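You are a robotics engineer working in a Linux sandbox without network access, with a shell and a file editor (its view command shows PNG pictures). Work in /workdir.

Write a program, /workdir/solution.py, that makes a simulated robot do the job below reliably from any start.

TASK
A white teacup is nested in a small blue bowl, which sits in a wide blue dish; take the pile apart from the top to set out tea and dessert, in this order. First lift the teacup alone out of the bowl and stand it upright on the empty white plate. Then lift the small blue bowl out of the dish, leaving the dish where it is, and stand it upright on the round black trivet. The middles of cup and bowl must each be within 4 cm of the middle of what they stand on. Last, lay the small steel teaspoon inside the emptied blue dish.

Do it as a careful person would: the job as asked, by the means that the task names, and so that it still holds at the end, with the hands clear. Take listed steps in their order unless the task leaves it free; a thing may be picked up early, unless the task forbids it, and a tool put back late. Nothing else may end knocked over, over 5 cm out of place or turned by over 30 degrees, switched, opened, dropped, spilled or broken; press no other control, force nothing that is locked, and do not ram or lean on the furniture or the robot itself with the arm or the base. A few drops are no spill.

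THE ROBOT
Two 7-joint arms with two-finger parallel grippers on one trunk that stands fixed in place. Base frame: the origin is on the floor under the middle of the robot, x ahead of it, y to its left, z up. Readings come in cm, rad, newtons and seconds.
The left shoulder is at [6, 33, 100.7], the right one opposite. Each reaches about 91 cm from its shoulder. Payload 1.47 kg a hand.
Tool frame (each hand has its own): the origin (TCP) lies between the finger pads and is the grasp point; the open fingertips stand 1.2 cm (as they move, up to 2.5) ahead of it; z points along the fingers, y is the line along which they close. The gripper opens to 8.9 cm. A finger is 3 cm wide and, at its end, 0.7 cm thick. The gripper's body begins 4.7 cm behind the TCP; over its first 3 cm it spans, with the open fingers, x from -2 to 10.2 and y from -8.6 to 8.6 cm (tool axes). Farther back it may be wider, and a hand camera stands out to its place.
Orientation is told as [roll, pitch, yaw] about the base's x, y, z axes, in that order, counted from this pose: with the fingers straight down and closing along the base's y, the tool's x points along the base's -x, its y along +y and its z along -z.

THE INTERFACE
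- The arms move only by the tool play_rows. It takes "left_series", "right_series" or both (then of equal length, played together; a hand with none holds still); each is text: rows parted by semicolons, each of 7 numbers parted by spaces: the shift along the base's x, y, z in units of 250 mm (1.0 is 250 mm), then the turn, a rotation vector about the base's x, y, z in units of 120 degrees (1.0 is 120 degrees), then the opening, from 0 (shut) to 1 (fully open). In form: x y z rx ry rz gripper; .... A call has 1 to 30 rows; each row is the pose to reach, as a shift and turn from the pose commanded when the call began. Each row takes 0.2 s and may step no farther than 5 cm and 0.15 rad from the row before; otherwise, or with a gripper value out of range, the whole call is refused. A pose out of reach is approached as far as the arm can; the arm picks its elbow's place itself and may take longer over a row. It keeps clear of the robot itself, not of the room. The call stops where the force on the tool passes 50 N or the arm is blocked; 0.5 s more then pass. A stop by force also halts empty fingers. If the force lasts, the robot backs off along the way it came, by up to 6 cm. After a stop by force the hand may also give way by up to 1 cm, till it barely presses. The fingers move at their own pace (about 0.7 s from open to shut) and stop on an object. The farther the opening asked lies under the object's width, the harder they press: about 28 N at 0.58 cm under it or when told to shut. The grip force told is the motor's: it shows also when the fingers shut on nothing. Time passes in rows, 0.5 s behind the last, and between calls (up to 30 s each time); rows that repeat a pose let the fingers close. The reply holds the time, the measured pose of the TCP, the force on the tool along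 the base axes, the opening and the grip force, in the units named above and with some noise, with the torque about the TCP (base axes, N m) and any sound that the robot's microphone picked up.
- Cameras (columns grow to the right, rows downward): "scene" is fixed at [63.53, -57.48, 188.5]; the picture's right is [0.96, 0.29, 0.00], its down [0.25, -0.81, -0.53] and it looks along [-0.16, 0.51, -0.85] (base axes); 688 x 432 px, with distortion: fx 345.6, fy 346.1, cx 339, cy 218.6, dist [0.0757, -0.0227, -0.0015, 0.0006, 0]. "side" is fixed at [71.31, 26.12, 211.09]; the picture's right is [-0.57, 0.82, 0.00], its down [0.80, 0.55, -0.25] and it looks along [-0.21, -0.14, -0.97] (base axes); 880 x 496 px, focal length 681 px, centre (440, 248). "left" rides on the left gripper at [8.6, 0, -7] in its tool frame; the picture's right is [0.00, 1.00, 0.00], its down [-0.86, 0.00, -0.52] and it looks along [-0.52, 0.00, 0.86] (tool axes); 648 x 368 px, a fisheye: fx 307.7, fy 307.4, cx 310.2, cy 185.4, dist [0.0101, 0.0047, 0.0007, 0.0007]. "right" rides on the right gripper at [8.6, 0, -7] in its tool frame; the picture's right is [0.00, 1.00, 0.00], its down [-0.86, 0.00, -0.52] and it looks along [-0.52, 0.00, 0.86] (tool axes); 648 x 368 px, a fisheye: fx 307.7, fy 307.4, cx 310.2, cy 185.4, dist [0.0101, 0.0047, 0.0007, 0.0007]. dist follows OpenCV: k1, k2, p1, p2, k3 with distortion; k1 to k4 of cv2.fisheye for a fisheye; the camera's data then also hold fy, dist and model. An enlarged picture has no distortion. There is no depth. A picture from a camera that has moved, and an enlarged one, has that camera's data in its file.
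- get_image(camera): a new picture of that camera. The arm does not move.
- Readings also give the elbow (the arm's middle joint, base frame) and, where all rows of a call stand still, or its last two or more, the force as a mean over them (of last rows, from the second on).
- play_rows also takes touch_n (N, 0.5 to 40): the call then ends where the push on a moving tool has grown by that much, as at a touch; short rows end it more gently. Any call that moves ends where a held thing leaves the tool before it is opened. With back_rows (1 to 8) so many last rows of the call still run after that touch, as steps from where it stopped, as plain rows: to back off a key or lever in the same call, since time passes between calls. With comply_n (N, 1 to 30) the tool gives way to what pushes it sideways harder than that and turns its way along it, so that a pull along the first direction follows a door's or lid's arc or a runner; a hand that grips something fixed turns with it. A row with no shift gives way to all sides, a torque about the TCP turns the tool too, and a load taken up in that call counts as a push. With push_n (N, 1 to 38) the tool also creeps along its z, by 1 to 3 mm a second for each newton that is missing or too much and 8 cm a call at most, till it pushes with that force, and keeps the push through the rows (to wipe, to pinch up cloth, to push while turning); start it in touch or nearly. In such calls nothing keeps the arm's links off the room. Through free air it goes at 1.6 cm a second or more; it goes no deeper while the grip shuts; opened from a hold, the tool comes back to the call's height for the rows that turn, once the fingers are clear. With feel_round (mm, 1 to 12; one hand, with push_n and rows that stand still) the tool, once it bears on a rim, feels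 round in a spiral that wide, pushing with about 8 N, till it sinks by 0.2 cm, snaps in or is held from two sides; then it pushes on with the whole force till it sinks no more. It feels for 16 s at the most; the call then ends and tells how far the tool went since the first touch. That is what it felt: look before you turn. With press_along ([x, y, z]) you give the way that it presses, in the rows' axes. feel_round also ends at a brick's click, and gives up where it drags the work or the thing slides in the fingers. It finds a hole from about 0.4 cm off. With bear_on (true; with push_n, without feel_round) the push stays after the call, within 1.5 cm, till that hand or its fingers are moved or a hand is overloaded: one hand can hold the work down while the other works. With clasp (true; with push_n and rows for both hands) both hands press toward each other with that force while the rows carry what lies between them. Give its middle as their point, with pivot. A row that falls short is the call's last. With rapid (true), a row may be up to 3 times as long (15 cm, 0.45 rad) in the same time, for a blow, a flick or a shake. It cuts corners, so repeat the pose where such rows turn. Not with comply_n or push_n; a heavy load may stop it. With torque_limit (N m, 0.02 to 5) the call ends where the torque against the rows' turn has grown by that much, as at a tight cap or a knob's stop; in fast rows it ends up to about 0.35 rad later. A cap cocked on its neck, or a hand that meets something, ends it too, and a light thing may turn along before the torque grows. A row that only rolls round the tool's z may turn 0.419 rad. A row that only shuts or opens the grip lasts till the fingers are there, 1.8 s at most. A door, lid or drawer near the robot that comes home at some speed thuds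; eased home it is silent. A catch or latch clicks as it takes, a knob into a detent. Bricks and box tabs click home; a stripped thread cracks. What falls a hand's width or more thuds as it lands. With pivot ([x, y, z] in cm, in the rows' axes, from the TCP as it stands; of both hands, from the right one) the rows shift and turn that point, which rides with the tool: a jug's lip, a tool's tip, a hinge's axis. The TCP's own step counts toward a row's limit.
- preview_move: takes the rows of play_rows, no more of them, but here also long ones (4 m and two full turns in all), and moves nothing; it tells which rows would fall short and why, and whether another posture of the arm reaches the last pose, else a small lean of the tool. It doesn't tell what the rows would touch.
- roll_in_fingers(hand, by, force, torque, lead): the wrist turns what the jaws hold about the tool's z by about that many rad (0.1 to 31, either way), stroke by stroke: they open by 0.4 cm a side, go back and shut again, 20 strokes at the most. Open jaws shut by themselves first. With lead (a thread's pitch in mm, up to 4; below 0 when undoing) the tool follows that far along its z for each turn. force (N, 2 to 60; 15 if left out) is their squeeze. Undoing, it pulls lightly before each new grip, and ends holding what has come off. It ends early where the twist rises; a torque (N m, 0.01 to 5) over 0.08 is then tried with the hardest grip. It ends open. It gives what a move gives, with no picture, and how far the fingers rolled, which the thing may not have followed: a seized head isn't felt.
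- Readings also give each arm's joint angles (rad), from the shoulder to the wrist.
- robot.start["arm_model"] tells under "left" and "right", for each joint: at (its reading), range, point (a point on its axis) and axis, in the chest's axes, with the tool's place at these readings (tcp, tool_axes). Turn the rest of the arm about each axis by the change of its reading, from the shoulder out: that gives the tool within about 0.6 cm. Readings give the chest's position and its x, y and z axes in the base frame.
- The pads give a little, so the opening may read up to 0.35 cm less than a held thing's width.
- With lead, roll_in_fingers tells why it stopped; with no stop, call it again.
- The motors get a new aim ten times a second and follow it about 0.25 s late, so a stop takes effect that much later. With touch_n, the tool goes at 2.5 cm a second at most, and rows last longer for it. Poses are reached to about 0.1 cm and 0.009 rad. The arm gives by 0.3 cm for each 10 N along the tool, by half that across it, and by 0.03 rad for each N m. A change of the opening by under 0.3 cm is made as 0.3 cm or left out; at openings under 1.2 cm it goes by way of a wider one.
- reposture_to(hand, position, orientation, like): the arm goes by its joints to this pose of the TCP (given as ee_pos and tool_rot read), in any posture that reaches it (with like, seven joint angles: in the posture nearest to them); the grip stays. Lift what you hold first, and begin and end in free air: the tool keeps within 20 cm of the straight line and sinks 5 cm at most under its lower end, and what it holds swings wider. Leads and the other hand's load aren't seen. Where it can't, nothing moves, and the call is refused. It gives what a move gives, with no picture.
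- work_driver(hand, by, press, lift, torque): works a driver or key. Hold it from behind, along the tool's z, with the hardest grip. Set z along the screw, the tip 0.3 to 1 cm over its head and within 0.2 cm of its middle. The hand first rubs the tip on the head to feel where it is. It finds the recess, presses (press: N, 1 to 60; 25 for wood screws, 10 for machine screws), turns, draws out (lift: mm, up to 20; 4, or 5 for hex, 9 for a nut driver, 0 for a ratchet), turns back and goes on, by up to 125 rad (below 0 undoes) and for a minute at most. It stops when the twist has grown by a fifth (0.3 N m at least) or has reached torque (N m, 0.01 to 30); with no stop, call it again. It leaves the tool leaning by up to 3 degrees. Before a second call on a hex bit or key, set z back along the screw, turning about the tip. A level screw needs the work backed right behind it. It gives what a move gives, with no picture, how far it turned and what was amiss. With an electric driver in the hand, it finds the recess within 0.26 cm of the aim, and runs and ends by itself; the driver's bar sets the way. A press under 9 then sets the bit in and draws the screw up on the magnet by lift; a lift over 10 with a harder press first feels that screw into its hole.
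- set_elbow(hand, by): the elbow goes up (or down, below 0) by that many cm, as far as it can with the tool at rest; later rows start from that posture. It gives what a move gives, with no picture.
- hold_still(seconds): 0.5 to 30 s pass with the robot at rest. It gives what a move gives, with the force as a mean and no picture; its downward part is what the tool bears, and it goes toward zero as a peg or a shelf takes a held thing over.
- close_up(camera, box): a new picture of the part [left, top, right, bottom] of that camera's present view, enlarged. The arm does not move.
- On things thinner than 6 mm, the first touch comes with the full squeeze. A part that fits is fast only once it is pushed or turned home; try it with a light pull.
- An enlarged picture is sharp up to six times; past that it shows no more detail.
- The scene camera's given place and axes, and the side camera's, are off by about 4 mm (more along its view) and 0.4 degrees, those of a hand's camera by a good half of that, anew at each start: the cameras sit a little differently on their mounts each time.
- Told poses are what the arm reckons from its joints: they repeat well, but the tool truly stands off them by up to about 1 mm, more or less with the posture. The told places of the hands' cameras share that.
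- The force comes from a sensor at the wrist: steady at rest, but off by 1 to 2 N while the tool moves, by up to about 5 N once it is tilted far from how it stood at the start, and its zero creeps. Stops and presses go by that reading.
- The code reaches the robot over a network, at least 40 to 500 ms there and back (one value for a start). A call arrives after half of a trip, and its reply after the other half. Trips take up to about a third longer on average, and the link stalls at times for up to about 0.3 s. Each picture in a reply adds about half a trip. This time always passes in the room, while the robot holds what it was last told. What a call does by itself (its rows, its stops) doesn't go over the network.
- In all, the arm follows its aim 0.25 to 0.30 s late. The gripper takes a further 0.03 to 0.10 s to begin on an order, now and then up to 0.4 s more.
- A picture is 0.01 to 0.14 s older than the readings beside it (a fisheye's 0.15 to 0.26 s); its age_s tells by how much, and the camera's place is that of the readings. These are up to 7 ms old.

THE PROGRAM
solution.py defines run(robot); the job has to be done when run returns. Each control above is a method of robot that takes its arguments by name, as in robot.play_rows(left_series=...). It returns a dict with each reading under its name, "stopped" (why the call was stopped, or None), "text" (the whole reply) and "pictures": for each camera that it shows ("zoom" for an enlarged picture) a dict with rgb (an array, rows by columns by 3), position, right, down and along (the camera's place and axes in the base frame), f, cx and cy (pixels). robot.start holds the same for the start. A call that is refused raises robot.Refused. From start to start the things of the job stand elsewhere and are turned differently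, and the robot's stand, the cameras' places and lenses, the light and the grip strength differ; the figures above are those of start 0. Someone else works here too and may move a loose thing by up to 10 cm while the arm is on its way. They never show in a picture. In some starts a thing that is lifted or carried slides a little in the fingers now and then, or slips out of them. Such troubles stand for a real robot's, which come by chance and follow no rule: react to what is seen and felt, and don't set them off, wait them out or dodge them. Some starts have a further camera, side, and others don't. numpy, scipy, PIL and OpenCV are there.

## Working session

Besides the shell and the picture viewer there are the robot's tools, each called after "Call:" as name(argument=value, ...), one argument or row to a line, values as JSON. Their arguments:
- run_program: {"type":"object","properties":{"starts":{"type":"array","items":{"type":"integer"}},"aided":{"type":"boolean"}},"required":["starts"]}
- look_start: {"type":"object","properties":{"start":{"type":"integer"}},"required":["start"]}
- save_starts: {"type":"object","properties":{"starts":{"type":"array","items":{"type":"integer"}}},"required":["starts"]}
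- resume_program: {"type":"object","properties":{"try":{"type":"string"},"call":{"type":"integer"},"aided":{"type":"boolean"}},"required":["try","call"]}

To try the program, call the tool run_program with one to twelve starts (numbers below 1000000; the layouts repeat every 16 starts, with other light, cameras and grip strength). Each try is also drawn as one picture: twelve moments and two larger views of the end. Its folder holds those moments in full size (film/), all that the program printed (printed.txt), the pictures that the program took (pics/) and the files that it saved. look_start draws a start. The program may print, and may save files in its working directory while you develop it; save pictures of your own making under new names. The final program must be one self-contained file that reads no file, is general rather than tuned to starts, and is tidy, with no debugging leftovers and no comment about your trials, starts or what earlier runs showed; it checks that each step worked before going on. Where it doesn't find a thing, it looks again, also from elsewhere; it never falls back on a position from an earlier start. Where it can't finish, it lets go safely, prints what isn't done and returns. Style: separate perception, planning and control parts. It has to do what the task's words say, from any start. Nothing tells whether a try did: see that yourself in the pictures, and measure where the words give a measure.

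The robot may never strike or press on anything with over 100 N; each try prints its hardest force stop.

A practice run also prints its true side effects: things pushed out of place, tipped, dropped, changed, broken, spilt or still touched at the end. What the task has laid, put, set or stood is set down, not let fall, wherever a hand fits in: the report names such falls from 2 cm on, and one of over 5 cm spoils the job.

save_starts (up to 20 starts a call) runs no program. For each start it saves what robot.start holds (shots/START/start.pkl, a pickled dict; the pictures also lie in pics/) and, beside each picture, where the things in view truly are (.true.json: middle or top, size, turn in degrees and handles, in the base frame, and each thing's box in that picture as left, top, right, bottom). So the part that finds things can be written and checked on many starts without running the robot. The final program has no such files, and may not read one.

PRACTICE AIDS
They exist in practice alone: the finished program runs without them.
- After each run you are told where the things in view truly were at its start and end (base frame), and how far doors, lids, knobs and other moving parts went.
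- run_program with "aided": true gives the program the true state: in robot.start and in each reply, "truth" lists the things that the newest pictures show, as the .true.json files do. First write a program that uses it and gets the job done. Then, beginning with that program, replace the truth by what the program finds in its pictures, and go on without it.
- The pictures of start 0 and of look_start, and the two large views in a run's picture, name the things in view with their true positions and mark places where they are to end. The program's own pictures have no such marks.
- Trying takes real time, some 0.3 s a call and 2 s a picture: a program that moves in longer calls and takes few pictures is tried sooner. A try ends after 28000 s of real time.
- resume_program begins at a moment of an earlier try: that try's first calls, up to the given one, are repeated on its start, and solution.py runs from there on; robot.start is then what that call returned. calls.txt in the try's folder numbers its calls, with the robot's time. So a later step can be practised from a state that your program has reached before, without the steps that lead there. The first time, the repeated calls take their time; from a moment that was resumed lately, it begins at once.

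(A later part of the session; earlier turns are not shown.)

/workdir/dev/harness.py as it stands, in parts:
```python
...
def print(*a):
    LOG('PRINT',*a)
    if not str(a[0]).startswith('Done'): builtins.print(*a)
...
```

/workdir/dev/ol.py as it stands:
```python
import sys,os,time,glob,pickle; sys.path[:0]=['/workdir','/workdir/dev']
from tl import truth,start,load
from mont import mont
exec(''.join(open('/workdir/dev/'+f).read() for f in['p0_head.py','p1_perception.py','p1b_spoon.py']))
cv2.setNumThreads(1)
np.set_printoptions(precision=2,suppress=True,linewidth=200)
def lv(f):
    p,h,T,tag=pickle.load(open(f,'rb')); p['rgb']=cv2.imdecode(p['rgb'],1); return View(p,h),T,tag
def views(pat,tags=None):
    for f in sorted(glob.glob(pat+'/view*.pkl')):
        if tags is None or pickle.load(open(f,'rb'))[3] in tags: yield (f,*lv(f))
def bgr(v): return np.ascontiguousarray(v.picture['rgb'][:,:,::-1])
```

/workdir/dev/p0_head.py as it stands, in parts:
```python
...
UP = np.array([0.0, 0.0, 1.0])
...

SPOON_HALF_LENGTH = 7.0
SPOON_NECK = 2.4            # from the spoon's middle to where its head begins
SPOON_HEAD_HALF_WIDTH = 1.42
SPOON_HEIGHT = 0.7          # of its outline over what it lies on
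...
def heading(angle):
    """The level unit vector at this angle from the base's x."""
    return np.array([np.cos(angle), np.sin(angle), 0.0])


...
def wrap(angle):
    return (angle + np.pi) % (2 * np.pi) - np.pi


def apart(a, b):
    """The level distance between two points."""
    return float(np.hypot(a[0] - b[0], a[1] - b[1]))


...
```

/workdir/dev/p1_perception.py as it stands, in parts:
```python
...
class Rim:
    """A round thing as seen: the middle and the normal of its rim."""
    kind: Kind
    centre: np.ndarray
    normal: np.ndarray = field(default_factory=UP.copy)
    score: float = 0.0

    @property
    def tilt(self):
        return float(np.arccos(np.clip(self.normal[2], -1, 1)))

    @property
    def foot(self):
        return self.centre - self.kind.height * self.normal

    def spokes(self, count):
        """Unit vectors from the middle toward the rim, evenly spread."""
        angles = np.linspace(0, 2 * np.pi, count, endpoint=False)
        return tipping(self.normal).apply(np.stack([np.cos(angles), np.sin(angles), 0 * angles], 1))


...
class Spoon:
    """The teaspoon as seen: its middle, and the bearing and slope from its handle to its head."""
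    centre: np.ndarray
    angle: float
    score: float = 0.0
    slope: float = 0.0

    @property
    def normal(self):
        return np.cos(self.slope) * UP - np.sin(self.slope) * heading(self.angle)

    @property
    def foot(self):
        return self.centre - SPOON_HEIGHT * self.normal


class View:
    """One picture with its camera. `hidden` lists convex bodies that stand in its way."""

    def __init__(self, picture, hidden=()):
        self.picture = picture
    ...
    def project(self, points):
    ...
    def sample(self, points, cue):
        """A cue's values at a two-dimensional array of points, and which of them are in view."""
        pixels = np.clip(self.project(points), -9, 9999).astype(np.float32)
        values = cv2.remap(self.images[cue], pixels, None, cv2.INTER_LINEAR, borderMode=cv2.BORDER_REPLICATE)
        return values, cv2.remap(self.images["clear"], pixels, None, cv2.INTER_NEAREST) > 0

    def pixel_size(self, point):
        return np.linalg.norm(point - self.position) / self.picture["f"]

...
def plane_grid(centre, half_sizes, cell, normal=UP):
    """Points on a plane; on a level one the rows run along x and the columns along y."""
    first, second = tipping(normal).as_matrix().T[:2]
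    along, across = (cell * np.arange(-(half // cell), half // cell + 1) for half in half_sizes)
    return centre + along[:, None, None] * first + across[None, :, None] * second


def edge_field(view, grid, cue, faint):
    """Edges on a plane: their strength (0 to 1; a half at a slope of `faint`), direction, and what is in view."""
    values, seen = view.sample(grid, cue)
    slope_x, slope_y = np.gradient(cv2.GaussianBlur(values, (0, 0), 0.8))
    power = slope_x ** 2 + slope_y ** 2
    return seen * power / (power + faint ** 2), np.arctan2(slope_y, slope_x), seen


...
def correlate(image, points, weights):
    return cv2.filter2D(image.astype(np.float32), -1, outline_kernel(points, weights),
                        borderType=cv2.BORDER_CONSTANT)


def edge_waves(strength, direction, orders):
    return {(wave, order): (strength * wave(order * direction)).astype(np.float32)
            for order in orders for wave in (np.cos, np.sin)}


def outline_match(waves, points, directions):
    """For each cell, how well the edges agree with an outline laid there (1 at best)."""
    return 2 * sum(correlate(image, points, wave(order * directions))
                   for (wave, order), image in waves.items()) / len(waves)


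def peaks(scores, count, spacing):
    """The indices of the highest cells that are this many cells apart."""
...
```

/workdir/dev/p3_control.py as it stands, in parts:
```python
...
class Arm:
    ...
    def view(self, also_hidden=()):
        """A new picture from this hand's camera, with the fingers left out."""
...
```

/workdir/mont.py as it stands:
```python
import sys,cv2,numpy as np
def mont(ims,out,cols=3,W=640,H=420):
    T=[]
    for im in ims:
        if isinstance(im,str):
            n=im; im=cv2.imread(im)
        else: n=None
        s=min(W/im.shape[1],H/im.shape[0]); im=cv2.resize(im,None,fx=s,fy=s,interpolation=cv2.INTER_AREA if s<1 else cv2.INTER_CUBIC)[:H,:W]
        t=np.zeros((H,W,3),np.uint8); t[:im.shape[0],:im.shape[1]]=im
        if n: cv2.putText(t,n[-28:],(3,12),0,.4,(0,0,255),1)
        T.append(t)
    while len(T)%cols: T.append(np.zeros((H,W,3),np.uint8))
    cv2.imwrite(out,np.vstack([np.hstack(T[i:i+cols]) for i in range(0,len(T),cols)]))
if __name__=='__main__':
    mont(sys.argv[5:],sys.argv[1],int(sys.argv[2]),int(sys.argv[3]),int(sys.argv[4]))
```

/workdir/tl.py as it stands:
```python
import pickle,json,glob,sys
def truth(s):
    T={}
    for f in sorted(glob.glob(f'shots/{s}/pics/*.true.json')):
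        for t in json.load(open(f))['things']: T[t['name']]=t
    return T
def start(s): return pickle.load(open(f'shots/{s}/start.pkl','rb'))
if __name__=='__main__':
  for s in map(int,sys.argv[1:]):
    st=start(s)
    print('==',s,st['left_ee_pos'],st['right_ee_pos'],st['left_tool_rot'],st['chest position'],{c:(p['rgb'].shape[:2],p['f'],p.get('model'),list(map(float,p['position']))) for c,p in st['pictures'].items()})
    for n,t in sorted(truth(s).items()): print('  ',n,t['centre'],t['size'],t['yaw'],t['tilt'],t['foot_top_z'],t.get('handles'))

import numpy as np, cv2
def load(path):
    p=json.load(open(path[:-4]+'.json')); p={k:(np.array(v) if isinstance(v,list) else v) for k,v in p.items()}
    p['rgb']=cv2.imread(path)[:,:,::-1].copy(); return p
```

View /tmp/a.png

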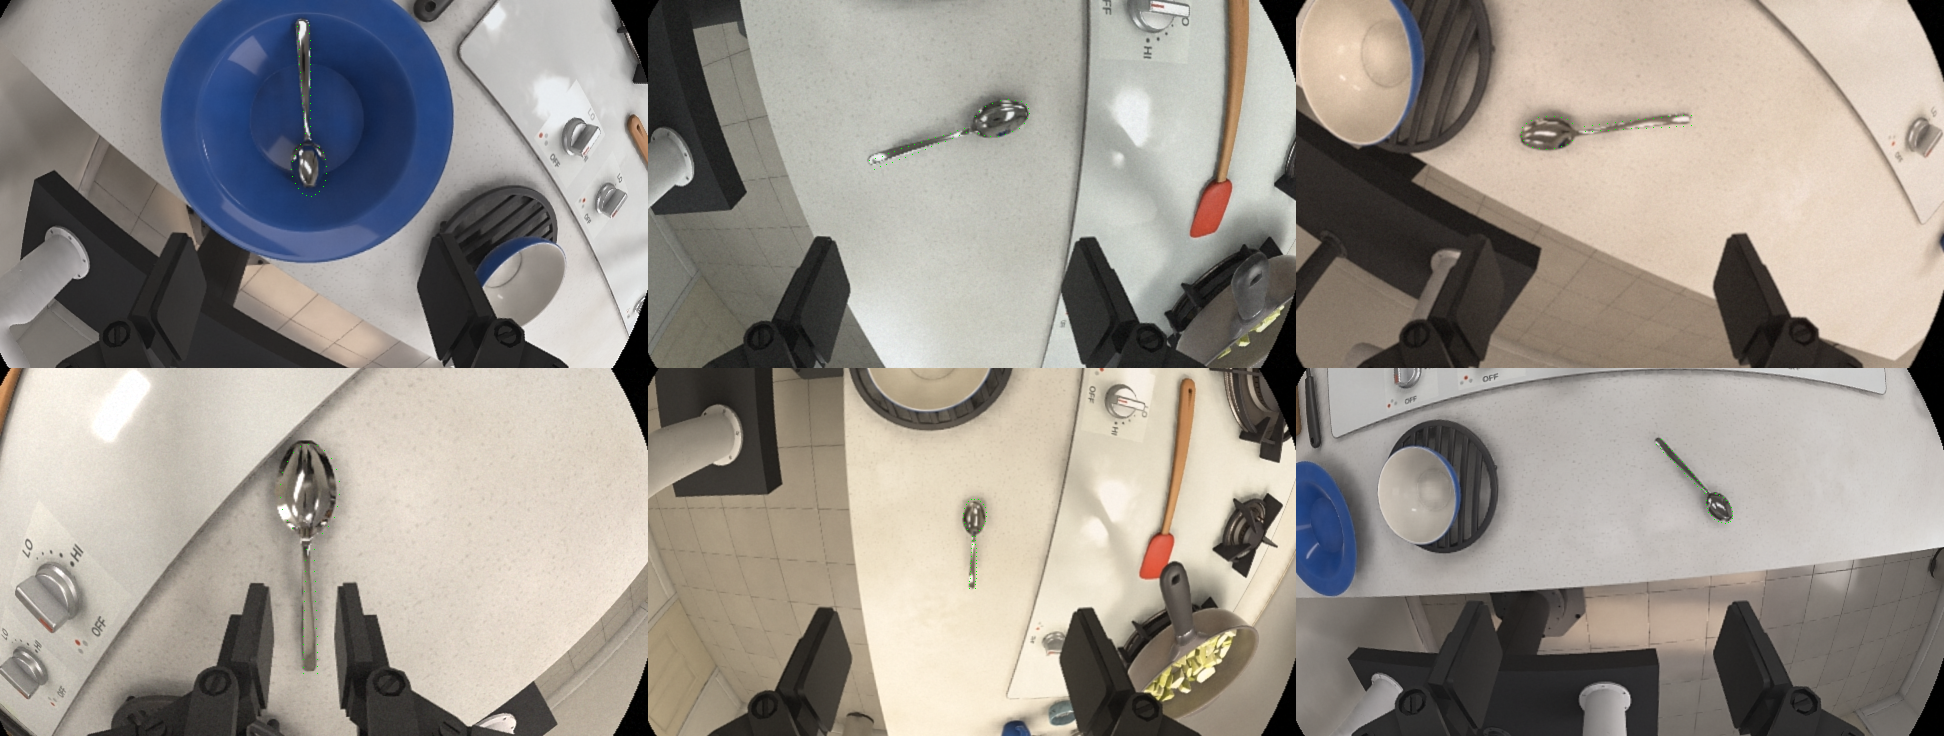

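```bash
cd /workdir && cat > dev/p1b_spoon.py <<'E'
def spoon_outline(grown=0.0):
    """The handle's and the head's outline: points (along + i across, from the middle) and edge directions."""
    along = np.linspace(-SPOON_HALF_LENGTH + 0.3, SPOON_NECK - 0.2 - grown, 60)
    half_width = np.interp(along, [-SPOON_HALF_LENGTH, -4.0, SPOON_NECK], [0.44, 0.42, 0.18]) + grown
    handle = np.concatenate([along + 1j * half_width, along - 1j * half_width])
    turn = np.linspace(-2.7, 2.7, 80)
    long, short = (SPOON_HALF_LENGTH - SPOON_NECK) / 2 + grown, SPOON_HEAD_HALF_WIDTH + grown
    head = (SPOON_HALF_LENGTH + SPOON_NECK) / 2 + long * np.cos(turn) + 1j * short * np.sin(turn)
    return (handle, np.pi / 2), (head, np.arctan2(long * np.sin(turn), short * np.cos(turn)))


def spoon_overrun():
    """Where the edges of the handle and of the head would go on if they belonged to a longer thing."""
    past = SPOON_HALF_LENGTH + np.linspace(0.8, 3.0, 15)
    return np.concatenate([-past + 0.4j, -past - 0.4j]), np.concatenate([past - 0.8 + 1.2j, past - 0.8 - 1.2j])


SPOON_PARTS = list(zip(spoon_outline(), spoon_overrun(), spoon_outline(1.2)))


def spoon_score(match, clutter):
    """Handle and head both have to show, to end where a spoon's do, and to have few edges round them."""
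    handle, head = (match(*outline) - 0.6 * np.maximum(match(overrun, np.pi / 2), 0) - 0.6 * clutter(around[0])
                    for outline, overrun, around in SPOON_PARTS)
    return np.sqrt(np.maximum(handle, 0) * np.maximum(head, 0))


def spoon_candidates(view, centre, half_sizes, count):
    """The best places for the spoon on the level plane through `centre`."""
    cell = 0.22
    grid = plane_grid(centre, np.add(half_sizes, SPOON_HALF_LENGTH), cell)
    strength, direction, _ = edge_field(view, grid, "red", 0.035)
    waves, strong = edge_waves(strength, direction, (2,)), strength ** 3

    def scores_at(angle):
        def cells(points):
            return Spoon(np.zeros(3), angle).points(points)[:, :2] / cell

        return spoon_score(lambda points, directions: outline_match(waves, cells(points), directions + angle),
                           lambda points: correlate(strong, cells(points), 1.0))

    angles = np.linspace(0, 2 * np.pi, 72, endpoint=False)
    scores = np.array([scores_at(angle) for angle in angles])
    best, turned = scores.max(0), scores.argmax(0)
    return [Spoon(grid[index], angles[turned[index]], score=float(best[index]))
            for index in peaks(best, count, 3 / cell)]


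def spoon_scorer(view, near):
    """A function that scores spoons near a point by this view's edges."""
    cell, half = max(0.16, 0.7 * view.pixel_size(near)), SPOON_HALF_LENGTH + 7
    grid = plane_grid(near, (half, half), cell)
    strength, direction, _ = edge_field(view, grid, "red", 0.03)
    layers = np.dstack([*edge_waves(strength, direction, (2,)).values(), strength ** 3]).astype(np.float32)

    def score(spoon):
        def read(points):
            rays = spoon.points(points) - view.position
            on_plane = view.position - near + rays * (near[2] - view.position[2]) / rays[:, 2:]
            cells = (on_plane[None, :, 1::-1] / cell + len(grid) // 2).astype(np.float32)
            return cv2.remap(layers, cells, None, cv2.INTER_LINEAR)[0].T

        def match(points, directions):
            cosine, sine, _ = read(points)
            doubled = 2 * (directions + spoon.angle)
            return np.mean(cosine * np.cos(doubled) + sine * np.sin(doubled))

        return float(spoon_score(match, lambda points: read(points)[2].mean()))

    return score


def fit_spoon(views, spoon, freedom):
    """Lay the spoon's outline on its edges: by x, y and bearing (freedom 3), also by z and slope (5)."""
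    scorers = [spoon_scorer(view, spoon.centre) for view in views]
    sight = spoon.centre - views[0].position

    def moved(change):
        x, y, turn, rise, slope = np.pad(change, (0, 5 - freedom))
        trial = Spoon(spoon.centre + [x, y, 0] + 3 * rise * sight / sight[2],
                      spoon.angle + turn / SPOON_HALF_LENGTH, spoon.slope + 0.5 * slope)
        return replace(trial, score=np.mean([score(trial) for score in scorers]))

    return moved(minimize(lambda change: 0.03 * change[3:] @ change[3:] - moved(change).score, np.zeros(freedom),
                          method="Nelder-Mead", options={"initial_simplex": 0.25 * np.eye(freedom + 1, freedom, -1),
                                                         "xatol": 0.03, "fatol": 2e-3}).x)


E
python3 - <<'E'
s=open('/workdir/dev/p1_perception.py').read()
s=s.replace('''    score: float = 0.0
    slope: float = 0.0
''','''    slope: float = 0.0
    score: float = 0.0
''').replace('''        return self.centre - SPOON_HEIGHT * self.normal
''','''        return self.centre - SPOON_HEIGHT * self.normal

    def points(self, places):
        """The points at these places of its outline's plane, given as along + i across."""
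        along = np.cos(self.slope) * heading(self.angle) + np.sin(self.slope) * UP
        return self.centre + places.real[..., None] * along + places.imag[..., None] * heading(self.angle + np.pi / 2)
''')
open('/workdir/dev/p1_perception.py','w').write(s)
E
cat > dev/t5.py <<'E'
from ol import *
from multiprocessing import Pool
def one(f):
    v,T,tag=lv(f)
    if v.picture.get('model')!='fisheye' or v.position[2]>140: return []
    t=T['teaspoon']; c=np.array(t['centre'])
    mid=v.position+v.axes[2]*(90.7-v.position[2])/v.axes[2][2]
    if tag: mid=c
    out=[]
    for k in spoon_candidates(v,mid,(24,24),8):
        s=fit_spoon([v],k,3); s5=fit_spoon([v],s,5)
        ok=apart(s.centre,c)<2 and abs(wrap(s.angle-np.radians(t['yaw'])))<.2
        if not tag and np.linalg.norm(v.project(s.centre)-v.project(c))<60: continue
        out.append((f,tag,ok,*[(q.centre,q.angle,q.slope,q.score) for q in (k,s,s5)],c,t['tilt']))
    return out
if __name__=='__main__':
    with Pool(2) as p: R=sum(p.map(one,sorted(glob.glob(sys.argv[1]+'/view*.pkl'))),[])
    pickle.dump(R,open(sys.argv[2],'wb')); print(len(R))
E
export OMP_NUM_THREADS=1 OPENBLAS_NUM_THREADS=1; time python3 dev/t5.py 'runs/011*' /tmp/cand.pkl
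```

```text
1745
real	4m50.013s
user	9m29.474s
sys	0m4.308s
```

```bash
cd /workdir && cat > dev/t6.py <<'E'
from ol import *
R=pickle.load(open('/tmp/cand.pkl','rb'))
def feats(v,s):
    head=np.array([spoon_outline(g)[1][0] for g in(-.2,-.35,-.5,-.65,-.8,-.95,-1.1)])
    L,seen=v.sample(s.points(head),'red'); B=v.sample(s.points(head),'blue')[0]
    q=[x.std() for x in np.split(L,4,1)]
    # handle as a bar with both sides alike
    along=np.linspace(-6.3,1.5,40)
    prof,sn=v.sample(s.points(along[:,None]+1j*np.linspace(-1.1,1.1,23)[None]),'red')
    l,r=prof[:,:3].mean(1),prof[:,-3:].mean(1); mid=prof[:,5:-5]
    bar=np.maximum(np.minimum(l,r)-mid.min(1),mid.max(1)-np.maximum(l,r))
    return min(q),np.sort(q)[1],np.median(B),seen.mean(),np.percentile(bar,25),sn[:,11].mean()
P=[];N=[];last=None
for f,tag,ok,k,s,s5,c,tilt in R:
    if f!=last: v,T,_=lv(f); last=f
    S=Spoon(*s5); e=S.centre-c
    row=(k[3],s[3],s5[3],*feats(v,S))
    if ok: P.append((f[14:-4]+tag,np.array(row+(e@heading(S.angle),e@heading(S.angle+np.pi/2),e[2],np.degrees(S.slope),tilt))))
    elif apart(S.centre,c)>9: N.append((f[14:-4]+tag,np.array(row+tuple(S.centre[:2]-T['serving dish']['centre'][:2]))))
for n,r in P: print(n,r)
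print('NEG')
for n,r in sorted([x for x in N if x[1][3]>.07 and x[1][7]>.03],key=lambda x:-x[1][2])[:25]: print(n,r)
E
python3 dev/t6.py
```

```text
16/view020far [ 0.61  0.7   0.73  0.17  0.23 -0.13  1.    0.62  1.   -0.8  -0.17  0.46  2.23  0.  ]
16/view021near [ 0.56  0.65  0.67  0.2   0.25 -0.14  1.    0.42  1.   -0.59 -0.16  0.54  1.45  0.  ]
16/view022last [ 0.4   0.47  0.67  0.25  0.27 -0.15  1.    0.32  1.    0.48  0.09  0.91 12.29  0.  ]
16/view031near [ 0.78  0.79  0.81  0.2   0.28 -0.12  1.    1.12  1.    0.18  0.2   0.3   7.55  8.  ]
17/view022far [ 0.77  0.79  0.85  0.18  0.26 -0.17  1.    0.75  1.    0.03  0.16  1.43 12.05  0.  ]
17/view023near [ 0.78  0.8   0.87  0.24  0.27 -0.17  1.    0.72  1.    0.03  0.22  0.68 12.14  0.  ]
17/view024last [ 0.68  0.71  0.76  0.2   0.32 -0.17  1.    0.7   1.   -0.1  -0.08  0.56  1.42  0.  ]
17/view031near [ 0.68  0.72  0.73  0.31  0.33 -0.11  1.    0.89  1.   -0.36 -0.07 -0.49 -6.14 17.  ]
18/view020far [ 0.63  0.71  0.73  0.09  0.17 -0.13  1.    0.33  1.   -0.05  0.15  1.08 10.2   0.  ]
18/view021near [ 0.73  0.79  0.85  0.17  0.19 -0.13  1.    0.53  1.   -0.04 -0.11  0.5  12.11  0.  ]
18/view022last [ 0.6   0.69  0.78  0.2   0.23 -0.13  1.    0.43  1.    0.06 -0.06  0.87  9.6   0.  ]
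18/view027near [ 0.76  0.8   0.86  0.23  0.24 -0.12  1.    0.88  1.   -0.18 -0.24  0.83 13.73  6.  ]
19/view020far [ 0.68  0.73  0.76  0.21  0.27 -0.06  1.    0.22  1.   -0.13  0.23 -0.06 10.82  0.  ]
19/view021near [ 0.52  0.55  0.66  0.21  0.24 -0.06  1.    0.37  1.   -0.13  0.37  0.61  9.82  0.  ]
19/view022last [ 0.57  0.61  0.8   0.26  0.31 -0.06  1.    0.52  1.    0.09  0.23  0.94 16.71  0.  ]
19/view027near [  0.71   0.7    0.75   0.28   0.31  -0.03   1.     0.99   1.     0.06   0.19  -0.17 -10.15  11.  ]
20/view020far [ 0.75  0.85  0.85  0.13  0.22 -0.15  1.    0.54  1.   -0.29  0.26  0.31  1.7   0.  ]
20/view021near [ 0.66  0.74  0.76  0.17  0.25 -0.15  1.    0.35  1.    0.08 -0.03 -0.34  5.47  0.  ]
20/view022last [ 0.56  0.65  0.72  0.24  0.24 -0.16  1.    0.42  1.    0.15 -0.1   0.72  9.4   0.  ]
20/view027near [ 0.75  0.86  0.87  0.18  0.22 -0.15  1.    1.01  1.   -0.05 -0.06  0.04  4.12  5.  ]
21/view026far [ 0.61  0.66  0.67  0.16  0.18 -0.09  1.    0.3   1.    0.04 -0.22  0.6   1.49  0.  ]
21/view027near [ 0.58  0.66  0.7   0.17  0.19 -0.09  1.    0.36  1.   -0.13 -0.29  0.69  7.12  0.  ]
21/view028last [ 0.53  0.6   0.64  0.17  0.23 -0.1   1.    0.57  1.   -0.   -0.08  0.58  1.25  0.  ]
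21/view033near [ 0.76  0.83  0.83  0.21  0.22 -0.08  1.    0.82  1.    0.15  0.01  0.41 -1.94  1.  ]
22/view020far [ 0.66  0.7   0.7   0.13  0.16 -0.21  1.    0.35  1.    0.01 -0.11  0.16  2.47  0.  ]
22/view021near [ 0.56  0.56  0.68  0.18  0.2  -0.22  1.    0.48  1.   -0.46 -0.69  0.99 20.4   0.  ]
22/view022last [ 0.37  0.47  0.48  0.21  0.21 -0.22  0.82  0.33  0.85 -0.82 -0.28  0.3   1.56  3.  ]
22/view025far [ 0.69  0.76  0.76  0.14  0.14 -0.22  1.    0.36  1.   -0.08 -0.13  0.02  3.74  3.  ]
22/view026near [ 0.77  0.8   0.81  0.18  0.18 -0.22  1.    0.61  1.   -0.03  0.02 -0.08  2.34  3.  ]
22/view027last [ 0.52  0.63  0.64  0.16  0.18 -0.23  1.    0.6   1.    0.33  0.01 -0.11  0.25  3.  ]
22/view032near [ 0.63  0.63  0.68  0.19  0.26 -0.18  1.    0.96  1.    0.28 -0.1  -1.1  10.62  4.  ]
23/view020far [ 0.59  0.66  0.71  0.21  0.23 -0.21  1.    0.35  1.    0.57  0.19  1.15  6.26  0.  ]
23/view021near [ 0.48  0.61  0.67  0.19  0.24 -0.21  1.    0.3   1.    0.11 -0.03  0.92  8.61  0.  ]
23/view022last [ 0.57  0.67  0.73  0.22  0.24 -0.21  1.    0.41  1.   -0.03  0.05  0.51  8.78  0.  ]
23/view027near [ 0.79  0.81  0.81  0.16  0.24 -0.2   1.    1.03  1.   -0.37  0.04  0.08  4.35  4.  ]
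24/view020far [ 0.57  0.65  0.69  0.18  0.19 -0.15  1.    0.39  1.    0.1  -0.18  1.12  8.96  0.  ]
24/view021near [ 0.59  0.71  0.75  0.19  0.25 -0.15  1.    0.21  1.   -0.28 -0.23  0.28 10.84  0.  ]
24/view022last [ 0.53  0.58  0.57  0.19  0.22 -0.14  1.    0.41  1.    0.45 -1.11 -0.24  0.05 13.  ]
24/view025far [ 0.69  0.73  0.75  0.1   0.14 -0.15  1.    0.55  1.    0.52  0.44  1.37  4.   13.  ]
24/view026near [ 0.67  0.77  0.86  0.1   0.19 -0.15  1.    0.67  1.    0.31  0.01  1.39 11.34 13.  ]
24/view027last [ 0.55  0.68  0.82  0.19  0.23 -0.14  1.    0.45  1.    0.05 -0.07  1.03 11.24 13.  ]
24/view032near [ 0.73  0.84  0.84  0.24  0.27 -0.11  1.    0.89  1.    0.15 -0.14  0.13 -2.08 13.  ]
25/view023far [ 0.71  0.77  0.79  0.21  0.21 -0.13  1.    0.57  1.   -0.48  0.13  0.51  7.91  0.  ]
25/view024near [ 0.72  0.73  0.81  0.21  0.25 -0.14  1.    0.69  1.   -0.64  0.27  0.6  14.12  0.  ]
25/view025last [ 0.68  0.74  0.73  0.17  0.27 -0.14  1.    0.66  1.    0.19  0.   -0.05  0.16  0.  ]
25/view028near [ 0.66  0.72  0.76  0.21  0.22 -0.14  1.    0.53  1.   -0.57 -0.07 -0.83 15.23  4.  ]
25/view029last [ 0.57  0.59  0.61  0.16  0.26 -0.14  1.    0.56  1.    0.2  -0.03 -0.95  3.48  4.  ]
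25/view032near [ 0.64  0.7   0.73  0.23  0.26 -0.14  1.    0.53  1.   -0.58 -0.1  -0.36 11.15  3.  ]
25/view033last [ 0.56  0.61  0.63  0.17  0.25 -0.14  1.    0.62  1.   -0.1  -0.04 -0.18  0.4   3.  ]
25/view040near [ 0.77  0.82  0.82  0.22  0.23 -0.14  1.    0.93  1.   -0.28 -0.17  0.06 -2.4   1.  ]
26/view020far [ 0.83  0.85  0.88  0.19  0.21 -0.08  1.    0.71  1.   -0.42  0.15 -0.12  7.62  0.  ]
26/view021near [ 0.78  0.81  0.86  0.25  0.25 -0.08  1.    0.75  1.   -0.53  0.12 -0.16 12.03  0.  ]
26/view022last [ 0.67  0.68  0.68  0.16  0.2  -0.08  1.    0.68  1.    0.01  0.11  0.03  0.52  0.  ]
27/view020far [ 0.68  0.7   0.76  0.16  0.18 -0.1   1.    0.61  1.    1.4   0.35  1.86 16.64  0.  ]
27/view021near [ 0.66  0.7   0.84  0.18  0.24 -0.1   1.    0.64  1.    0.55  0.14  1.15 18.7   0.  ]
27/view022last [ 0.58  0.62  0.79  0.21  0.24 -0.09  1.    0.45  1.    0.12  0.17  1.23 17.72  0.  ]
27/view027near [ 0.78  0.86  0.87  0.26  0.27 -0.06  1.    1.07  1.    0.15  0.24 -0.52 -0.7   4.  ]
NEG
20/view014 [ 0.38  0.45  0.58  0.08  0.12 -0.13  1.    0.69  1.   24.89 -1.39]
16/view008 [ 0.48  0.51  0.54  0.09  0.09 -0.12  0.97  0.7   1.   18.49 50.55]
27/view011 [ 0.39  0.46  0.52  0.09  0.26 -0.06  1.    0.09  1.   18.85 -0.44]
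27/view007 [ 0.45  0.48  0.52  0.09  0.1  -0.08  1.    0.13  1.    3.45  2.18]
25/view018 [  0.43   0.5    0.51   0.08   0.08  -0.08   0.71   0.1    1.   -37.91 -38.05]
26/view011 [ 0.39  0.47  0.51  0.21  0.29 -0.03  1.    0.15  1.   19.36 -0.32]
16/view009 [ 0.5   0.5   0.51  0.11  0.11 -0.12  0.97  0.7   1.   17.99 49.55]
17/view016 [ 0.4   0.45  0.5   0.08  0.11 -0.14  1.    0.32  1.   22.12  2.81]
21/view016 [ 0.4   0.47  0.5   0.15  0.16 -0.05  1.    0.31  1.   19.61 -0.84]
22/view028 [ 0.39  0.41  0.5   0.15  0.18 -0.18  1.    0.24  1.   18.93 -1.11]
19/view007 [ 0.43  0.47  0.5   0.08  0.1  -0.13  1.    0.24  1.    3.76  1.87]
18/view007 [ 0.42  0.47  0.49  0.07  0.07 -0.09  1.    0.15  1.    3.61  1.87]
23/view004 [ 0.42  0.5   0.49  0.1   0.12 -0.13  1.    0.22  1.   20.66 -0.97]
17/view007 [ 0.45  0.48  0.49  0.09  0.09 -0.1   1.    0.17  1.    3.22  2.26]
21/view008 [ 0.45  0.48  0.49  0.08  0.1  -0.07  1.    0.11  1.    3.67  1.33]
23/view011 [ 0.39  0.39  0.49  0.16  0.17 -0.18  1.    0.12  1.   19.54 -0.86]
22/view003 [ 0.38  0.45  0.49  0.09  0.18 -0.13  1.    0.17  1.   20.08 -1.03]
18/view004 [ 0.37  0.43  0.49  0.09  0.19 -0.01  1.    0.15  1.   21.07 -1.13]
23/view003 [ 0.39  0.48  0.48  0.1   0.14 -0.13  1.    0.22  1.   20.   -1.06]
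16/view004 [ 0.39  0.43  0.48  0.08  0.12 -0.09  1.    0.14  1.   20.1  -0.78]
24/view007 [ 0.44  0.45  0.48  0.07  0.08 -0.07  1.    0.14  1.    3.43  1.86]
17/view008 [ 0.41  0.43  0.48  0.09  0.1  -0.06  0.84  0.61  1.   19.02 54.39]
16/view011 [ 0.38  0.46  0.48  0.12  0.16 -0.1   1.    0.23  1.   19.06 -0.39]
21/view012 [ 0.4   0.43  0.48  0.08  0.12 -0.01  1.    0.24  1.    3.95  0.7 ]
22/view007 [ 0.44  0.45  0.47  0.08  0.09 -0.21  1.    0.12  1.    3.36  2.04]
```

```bash
cd /workdir && cat > dev/t7.py <<'E'
from ol import *
R=pickle.load(open('/tmp/cand.pkl','rb'))
g=np.arange(-8,8,.0125)[None]+1j*np.arange(-2.2,2.2,.0125)[:,None]
A={}
for f,tag,ok,k,s,s5,c,tilt in R:
    if not ok or tilt>0: continue
    v,T,_=lv(f); S=Spoon(*s); S=Spoon(c+heading(S.angle+np.pi/2)*((S.centre-c)@heading(S.angle+np.pi/2)),np.radians(T['teaspoon']['yaw']))
    L=v.sample(S.points(g),'red')[0]; L-=np.median(L)
    key=tag+(str(int((v.position-c)@heading(S.angle)>0)) if tag=='last' else '')
    A.setdefault(key,[]).append(L)
ims=[]
for k,a in A.items():
    im=np.clip(200+150*np.mean(a,0),0,255).astype(np.uint8); im=cv2.cvtColor(im,cv2.COLOR_GRAY2BGR)
    for pts,_ in spoon_outline():
        for p in pts: cv2.circle(im,(int((p.real+8)*80),int((p.imag+2.2)*80)),1,(0,0,255),-1)
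    for x in range(-7,8): cv2.putText(im,str(x),((x+8)*80-4,14),0,.45,(255,0,0),1)
    cv2.putText(im,k+' %d'%len(a),(5,50),0,.7,(0,0,255),1); ims.append(im)
cv2.imwrite('/tmp/a.png',np.vstack(ims))
E
python3 dev/t7.py
```

```text
(no output)
```

View /tmp/a.png

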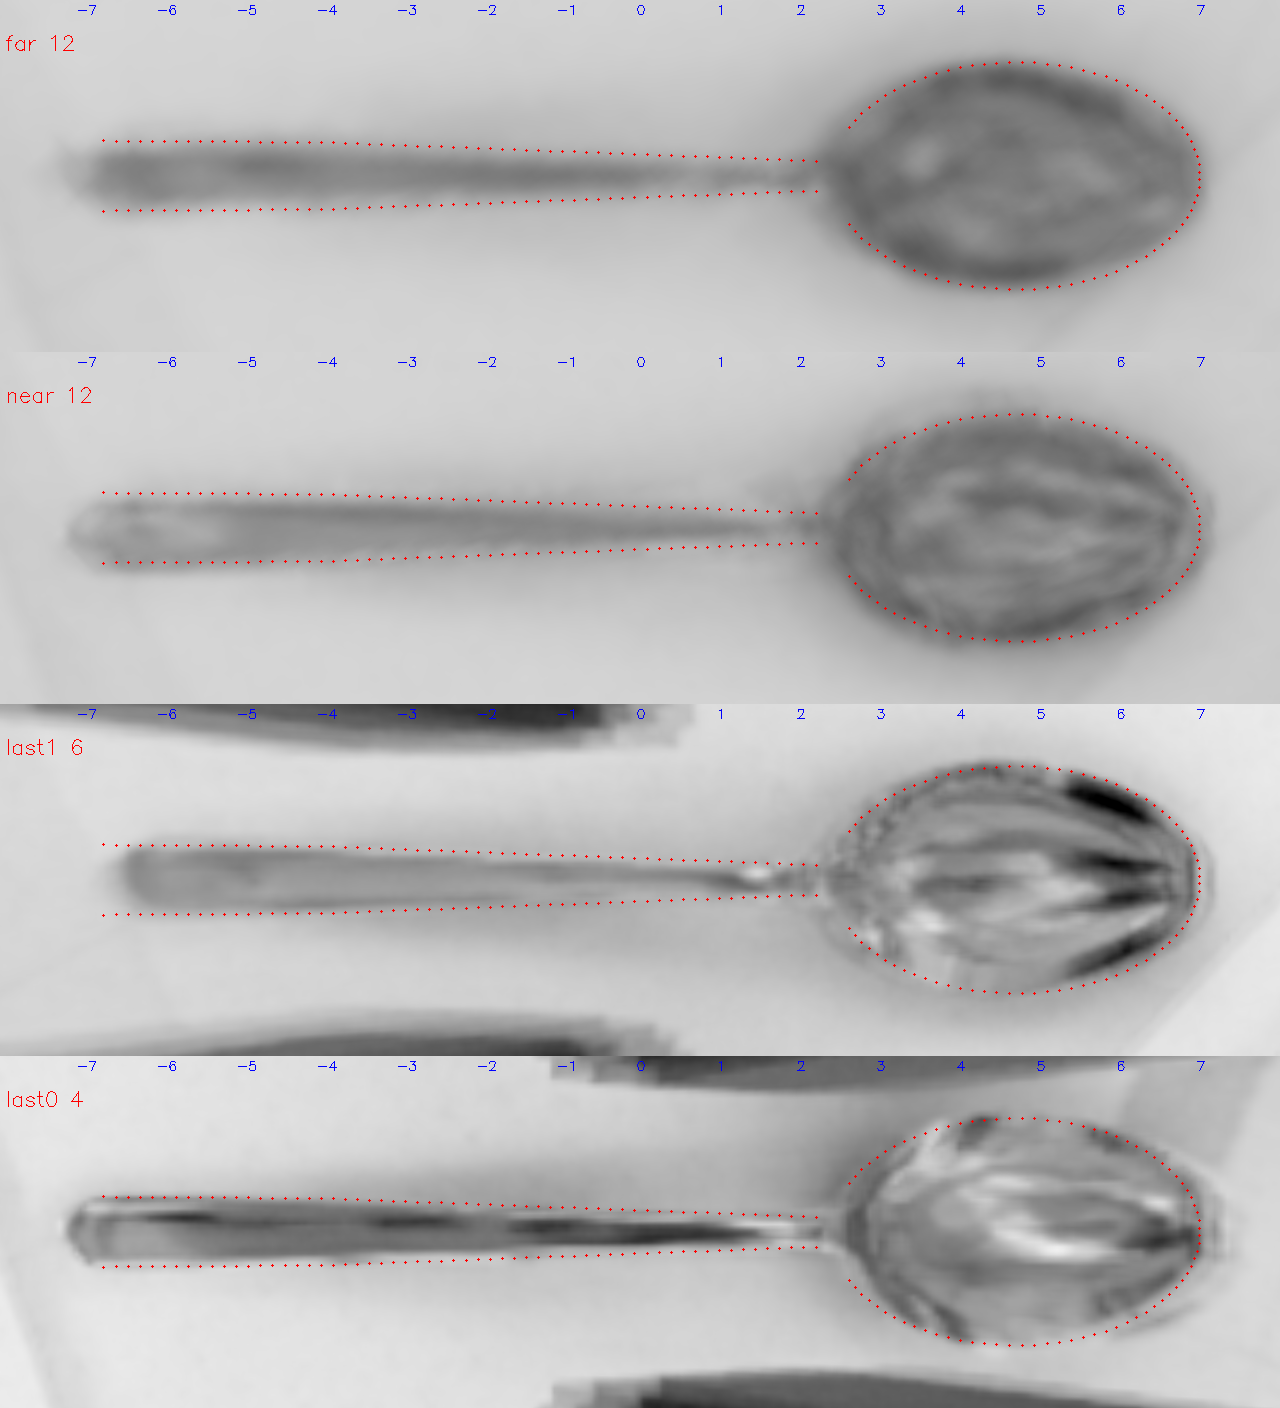

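```bash
cd /workdir && cat > dev/t8.py <<'E'
import ol
from ol import *
R=pickle.load(open('/tmp/cand.pkl','rb'))
V={};C=[]
for f,tag,ok,k,s,s5,c,tilt in R:
    if ok or (s[3]>.44 and apart(s[0],c)>9):
        if f not in V:
            V[f]=lv(f)[0]; V[f].images={k:V[f].images[k] for k in('red','clear','blue')}; del V[f].picture['rgb']
        if '22/view022' not in f: C.append((f,ok,Spoon(*s)))
print(len(C),len(V))
def run(gh,gb,split):
    o=(spoon_outline(gb)[0],spoon_outline(gh)[1]); ov=spoon_overrun(); ar=spoon_outline(1.2)
    def sc(match,clutter):
        r=[]
        for (p,d),overrun,around,n in zip(o,ov,ar,split):
            d=d+np.zeros(len(p)); m=[match(a,b) for a,b in zip(np.split(p,n),np.split(d,n))]
            r.append((np.mean(m)+min(m))/2-.6*max(match(overrun,np.pi/2),0)-.6*clutter(around[0]))
        return np.sqrt(max(r[0],0)*max(r[1],0))
    ol.spoon_score=sc
    P=[];N=[]
    for f,ok,S in C:
        v=V[f]; s=fit_spoon([v],S,3)
        head=np.array([spoon_outline(g)[1][0] for g in(-.2,-.35,-.5,-.65,-.8,-.95,-1.1)])
        q=np.sort([x.std() for x in np.split(v.sample(s.points(head),'red')[0],4,1)])[1]
        (P if ok else N).append(s.score*min(1,q/.16))
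    print(gh,gb,split,'P',np.sort(P)[[0,1,2,5,len(P)//2]],'N',np.sort(N)[::-1][[0,1,2,5,10]],flush=True)
for a in eval(sys.argv[1]): run(*a)
E
export OMP_NUM_THREADS=1; time python3 dev/t8.py "[(0,0,(1,1)),(.12,0,(1,1)),(.2,0,(1,1)),(.2,.08,(1,1)),(.2,.16,(1,1)),(.3,.1,(1,1)),(.2,.08,(2,4)),(.2,.08,(4,4))]"
```

```text
229 152
0 0 (1, 1) P [0.48 0.55 0.56 0.59 0.7 ] N [0.55 0.51 0.48 0.46 0.44]
0.12 0 (1, 1) P [0.58 0.6  0.6  0.62 0.73] N [0.53 0.51 0.49 0.47 0.45]
0.2 0 (1, 1) P [0.54 0.55 0.57 0.6  0.72] N [0.51 0.51 0.49 0.45 0.43]
0.2 0.08 (1, 1) P [0.56 0.56 0.57 0.59 0.72] N [0.51 0.5  0.47 0.45 0.41]
0.2 0.16 (1, 1) P [0.52 0.55 0.55 0.58 0.71] N [0.49 0.47 0.47 0.45 0.44]
0.3 0.1 (1, 1) P [0.5  0.51 0.51 0.55 0.69] N [0.5  0.49 0.46 0.43 0.4 ]
0.2 0.08 (2, 4) P [0.33 0.38 0.4  0.47 0.67] N [0.43 0.42 0.42 0.4  0.38]
0.2 0.08 (4, 4) P [0.29 0.39 0.4  0.46 0.66] N [0.42 0.4  0.39 0.36 0.34]
real	0m27.115s
user	0m26.754s
sys	0m0.316s
```

```bash
cd /workdir && sed -i 's/^SPOON_HALF_LENGTH = 7.0/SPOON_HALF_LENGTH = 7.1/; s/^SPOON_NECK = 2.4 /SPOON_NECK = 2.3 /; s/^SPOON_HEAD_HALF_WIDTH = 1.42/SPOON_HEAD_HALF_WIDTH = 1.54/' dev/p0_head.py && cat > dev/t9.py <<'E'
from ol import *
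R=pickle.load(open('/tmp/cand.pkl','rb'))
g=np.arange(-10,10,.05)[None]+1j*np.arange(-4,4,.05)[:,None]
P=[];N=[];last=None
for f,tag,ok,k,s,s5,c,tilt in R:
    if ok or (s[3]>.42 and apart(s[0],c)>9):
        if f!=last: v=lv(f)[0]; last=f
        s=fit_spoon([v],Spoon(*s),3)
        head=np.array([spoon_outline(g_)[1][0] for g_ in np.linspace(-.3,-1.2,7)])
        q=np.sort([x.std() for x in np.split(v.sample(s.points(head),'red')[0],4,1)])[1]
        im=cv2.remap(bgr(v),v.project(s.points(g)).astype(np.float32),None,1); cv2.putText(im,'%.2f %.2f'%(s.score,q),(2,14),0,.5,(0,0,255),1)
        (P if ok else N).append((s.score*min(1,q/.16),im))
P.sort(key=lambda x:x[0]); N.sort(key=lambda x:-x[0])
mont([x[1] for x in P[:8]+N[:16]],'/tmp/a.png',4,400,160)
E
python3 dev/t9.py
```

```text
(no output)
```

View /tmp/a.png

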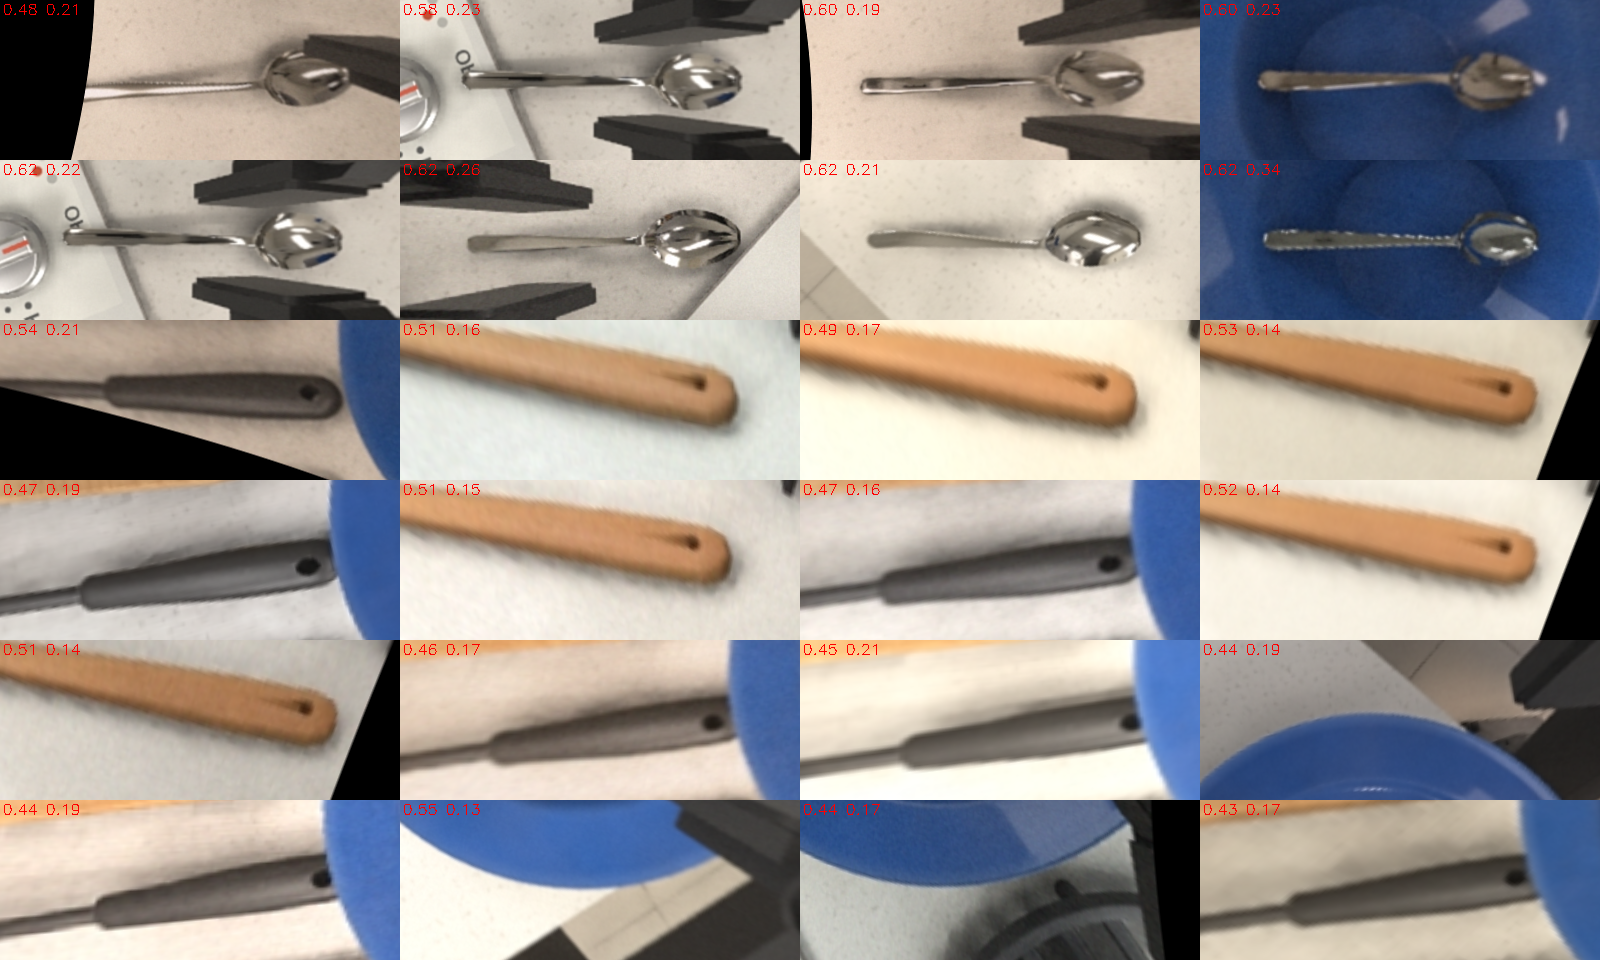

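```bash
cd /workdir && grep -n "^SPOON" dev/p0_head.py && cat >> dev/p1b_spoon.py <<'E'
def spoon_looks(view, spoon):
    """From 0 to 1: how clearly the handle is a thin bar, and how clearly the head is mottled with reflections."""
    across = view.sample(spoon.points(np.linspace(-3, 1.5, 24)[:, None] + 1j * np.linspace(-0.9, 0.9, 19)), "red")[0]
    flanks, middle = np.stack([across[:, :3].mean(1), across[:, -3:].mean(1)]), across[:, 4:-4]
    bar = np.median(np.maximum(flanks.min(0) - middle.min(1), middle.max(1) - flanks.max(0)))
    rings = np.array([spoon_outline(grown)[1][0] for grown in np.linspace(-0.3, -1.2, 7)])
    mottle = sorted(quarter.std() for quarter in np.split(view.sample(spoon.points(rings), "red")[0], 4, 1))[1]
    return float(np.clip(bar / 0.22, 0, 1) * min(mottle / 0.16, 1))


E
cat > dev/t9.py <<'E'
from ol import *
R=pickle.load(open('/tmp/cand.pkl','rb'))
P=[];N=[];last=None
for f,tag,ok,k,s,s5,c,tilt in R:
    if ok or (s[3]>.33 and apart(s[0],c)>9):
        if f!=last: v,T,_=lv(f); last=f
        s=fit_spoon([v],Spoon(*s),3); l=spoon_looks(v,s)
        (P if ok else N).append((round(s.score*l,2),round(l,2),f[14:-4],*(s.centre-T['serving dish']['centre'])[:2].round().tolist()))
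P.sort(); N.sort(reverse=True)
for x in P[:8]+['']+N[:10]: print(*x)
E
python3 dev/t9.py
```

```text
39:SPOON_HALF_LENGTH = 7.1
40:SPOON_NECK = 2.3            # from the spoon's middle to where its head begins
41:SPOON_HEAD_HALF_WIDTH = 1.54
42:SPOON_HEIGHT = 0.7          # of its outline over what it lies on
0.48 1.0 22/view022 -3.0 -50.0
0.58 1.0 25/view029 9.0 -38.0
0.6 1.0 22/view027 -3.0 -50.0
0.6 1.0 22/view032 -0.0 -0.0
0.62 1.0 16/view022 8.0 -48.0
0.62 1.0 19/view027 -1.0 -0.0
0.62 1.0 22/view021 -2.0 -44.0
0.62 1.0 24/view022 -6.0 -51.0

0.51 1.0 19/view017 28.0 -36.0
0.49 1.0 23/view017 28.0 -36.0
0.47 1.0 26/view011 20.0 -0.0
0.47 0.89 23/view020 28.0 -36.0
0.46 1.0 22/view011 20.0 -1.0
0.46 0.99 21/view016 21.0 -1.0
0.46 0.91 16/view017 28.0 -36.0
0.46 0.9 16/view020 28.0 -36.0
0.46 0.89 20/view020 28.0 -36.0
0.45 1.0 21/view022 3.0 -33.0
```

```bash
cd /workdir && python3 - <<'E'
s=open('dev/p1b_spoon.py').read()
i=s.index('def spoon_looks')
s=s[:i]+'''def spoon_looks(view, spoon):
    """From 0 to 1: how clearly the neck is a thin bar with like ground to both sides, and the head mirrors things."""
    neck = spoon.points(np.linspace(-3, 1.5, 24)[:, None] + 1j * np.linspace(-0.9, 0.9, 19))
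    red, blue = (view.sample(neck, cue)[0] for cue in ("red", "blue"))
    flanks, middle = np.stack([red[:, :3].mean(1), red[:, -3:].mean(1)]), red[:, 4:-4]
    bar = np.median(np.maximum(flanks.min(0) - middle.min(1), middle.max(1) - flanks.max(0))
                    - 0.5 * np.ptp(flanks, axis=0) - 0.5 * np.abs(blue[:, 1] - blue[:, -2]))
    rings = np.array([spoon_outline(grown)[1][0] for grown in np.linspace(-0.3, -1.2, 7)])
    mottle = sorted(quarter.std() for quarter in np.split(view.sample(spoon.points(rings), "red")[0], 4, 1))[1]
    return float(np.clip(bar / 0.18, 0, 1) * min(mottle / 0.16, 1))


'''
open('dev/p1b_spoon.py','w').write(s)
E
python3 dev/t9.py
```

```text
0.48 1.0 22/view022 -3.0 -50.0
0.5 0.68 24/view021 2.0 -55.0
0.58 1.0 25/view029 9.0 -38.0
0.6 1.0 22/view027 -3.0 -50.0
0.6 1.0 22/view032 -0.0 -0.0
0.62 1.0 16/view022 8.0 -48.0
0.62 1.0 19/view027 -1.0 -0.0
0.62 1.0 22/view021 -2.0 -44.0

0.46 0.99 21/view016 21.0 -1.0
0.45 1.0 21/view022 3.0 -33.0
0.45 0.98 22/view011 20.0 -1.0
0.43 1.0 23/view007 13.0 -12.0
0.43 1.0 20/view007 14.0 -12.0
0.42 1.0 16/view015 5.0 -26.0
0.42 0.92 16/view011 20.0 -1.0
0.41 1.0 27/view009 18.0 49.0
0.4 1.0 25/view011 -5.0 -29.0
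0.4 0.84 22/view014 13.0 -13.0
```

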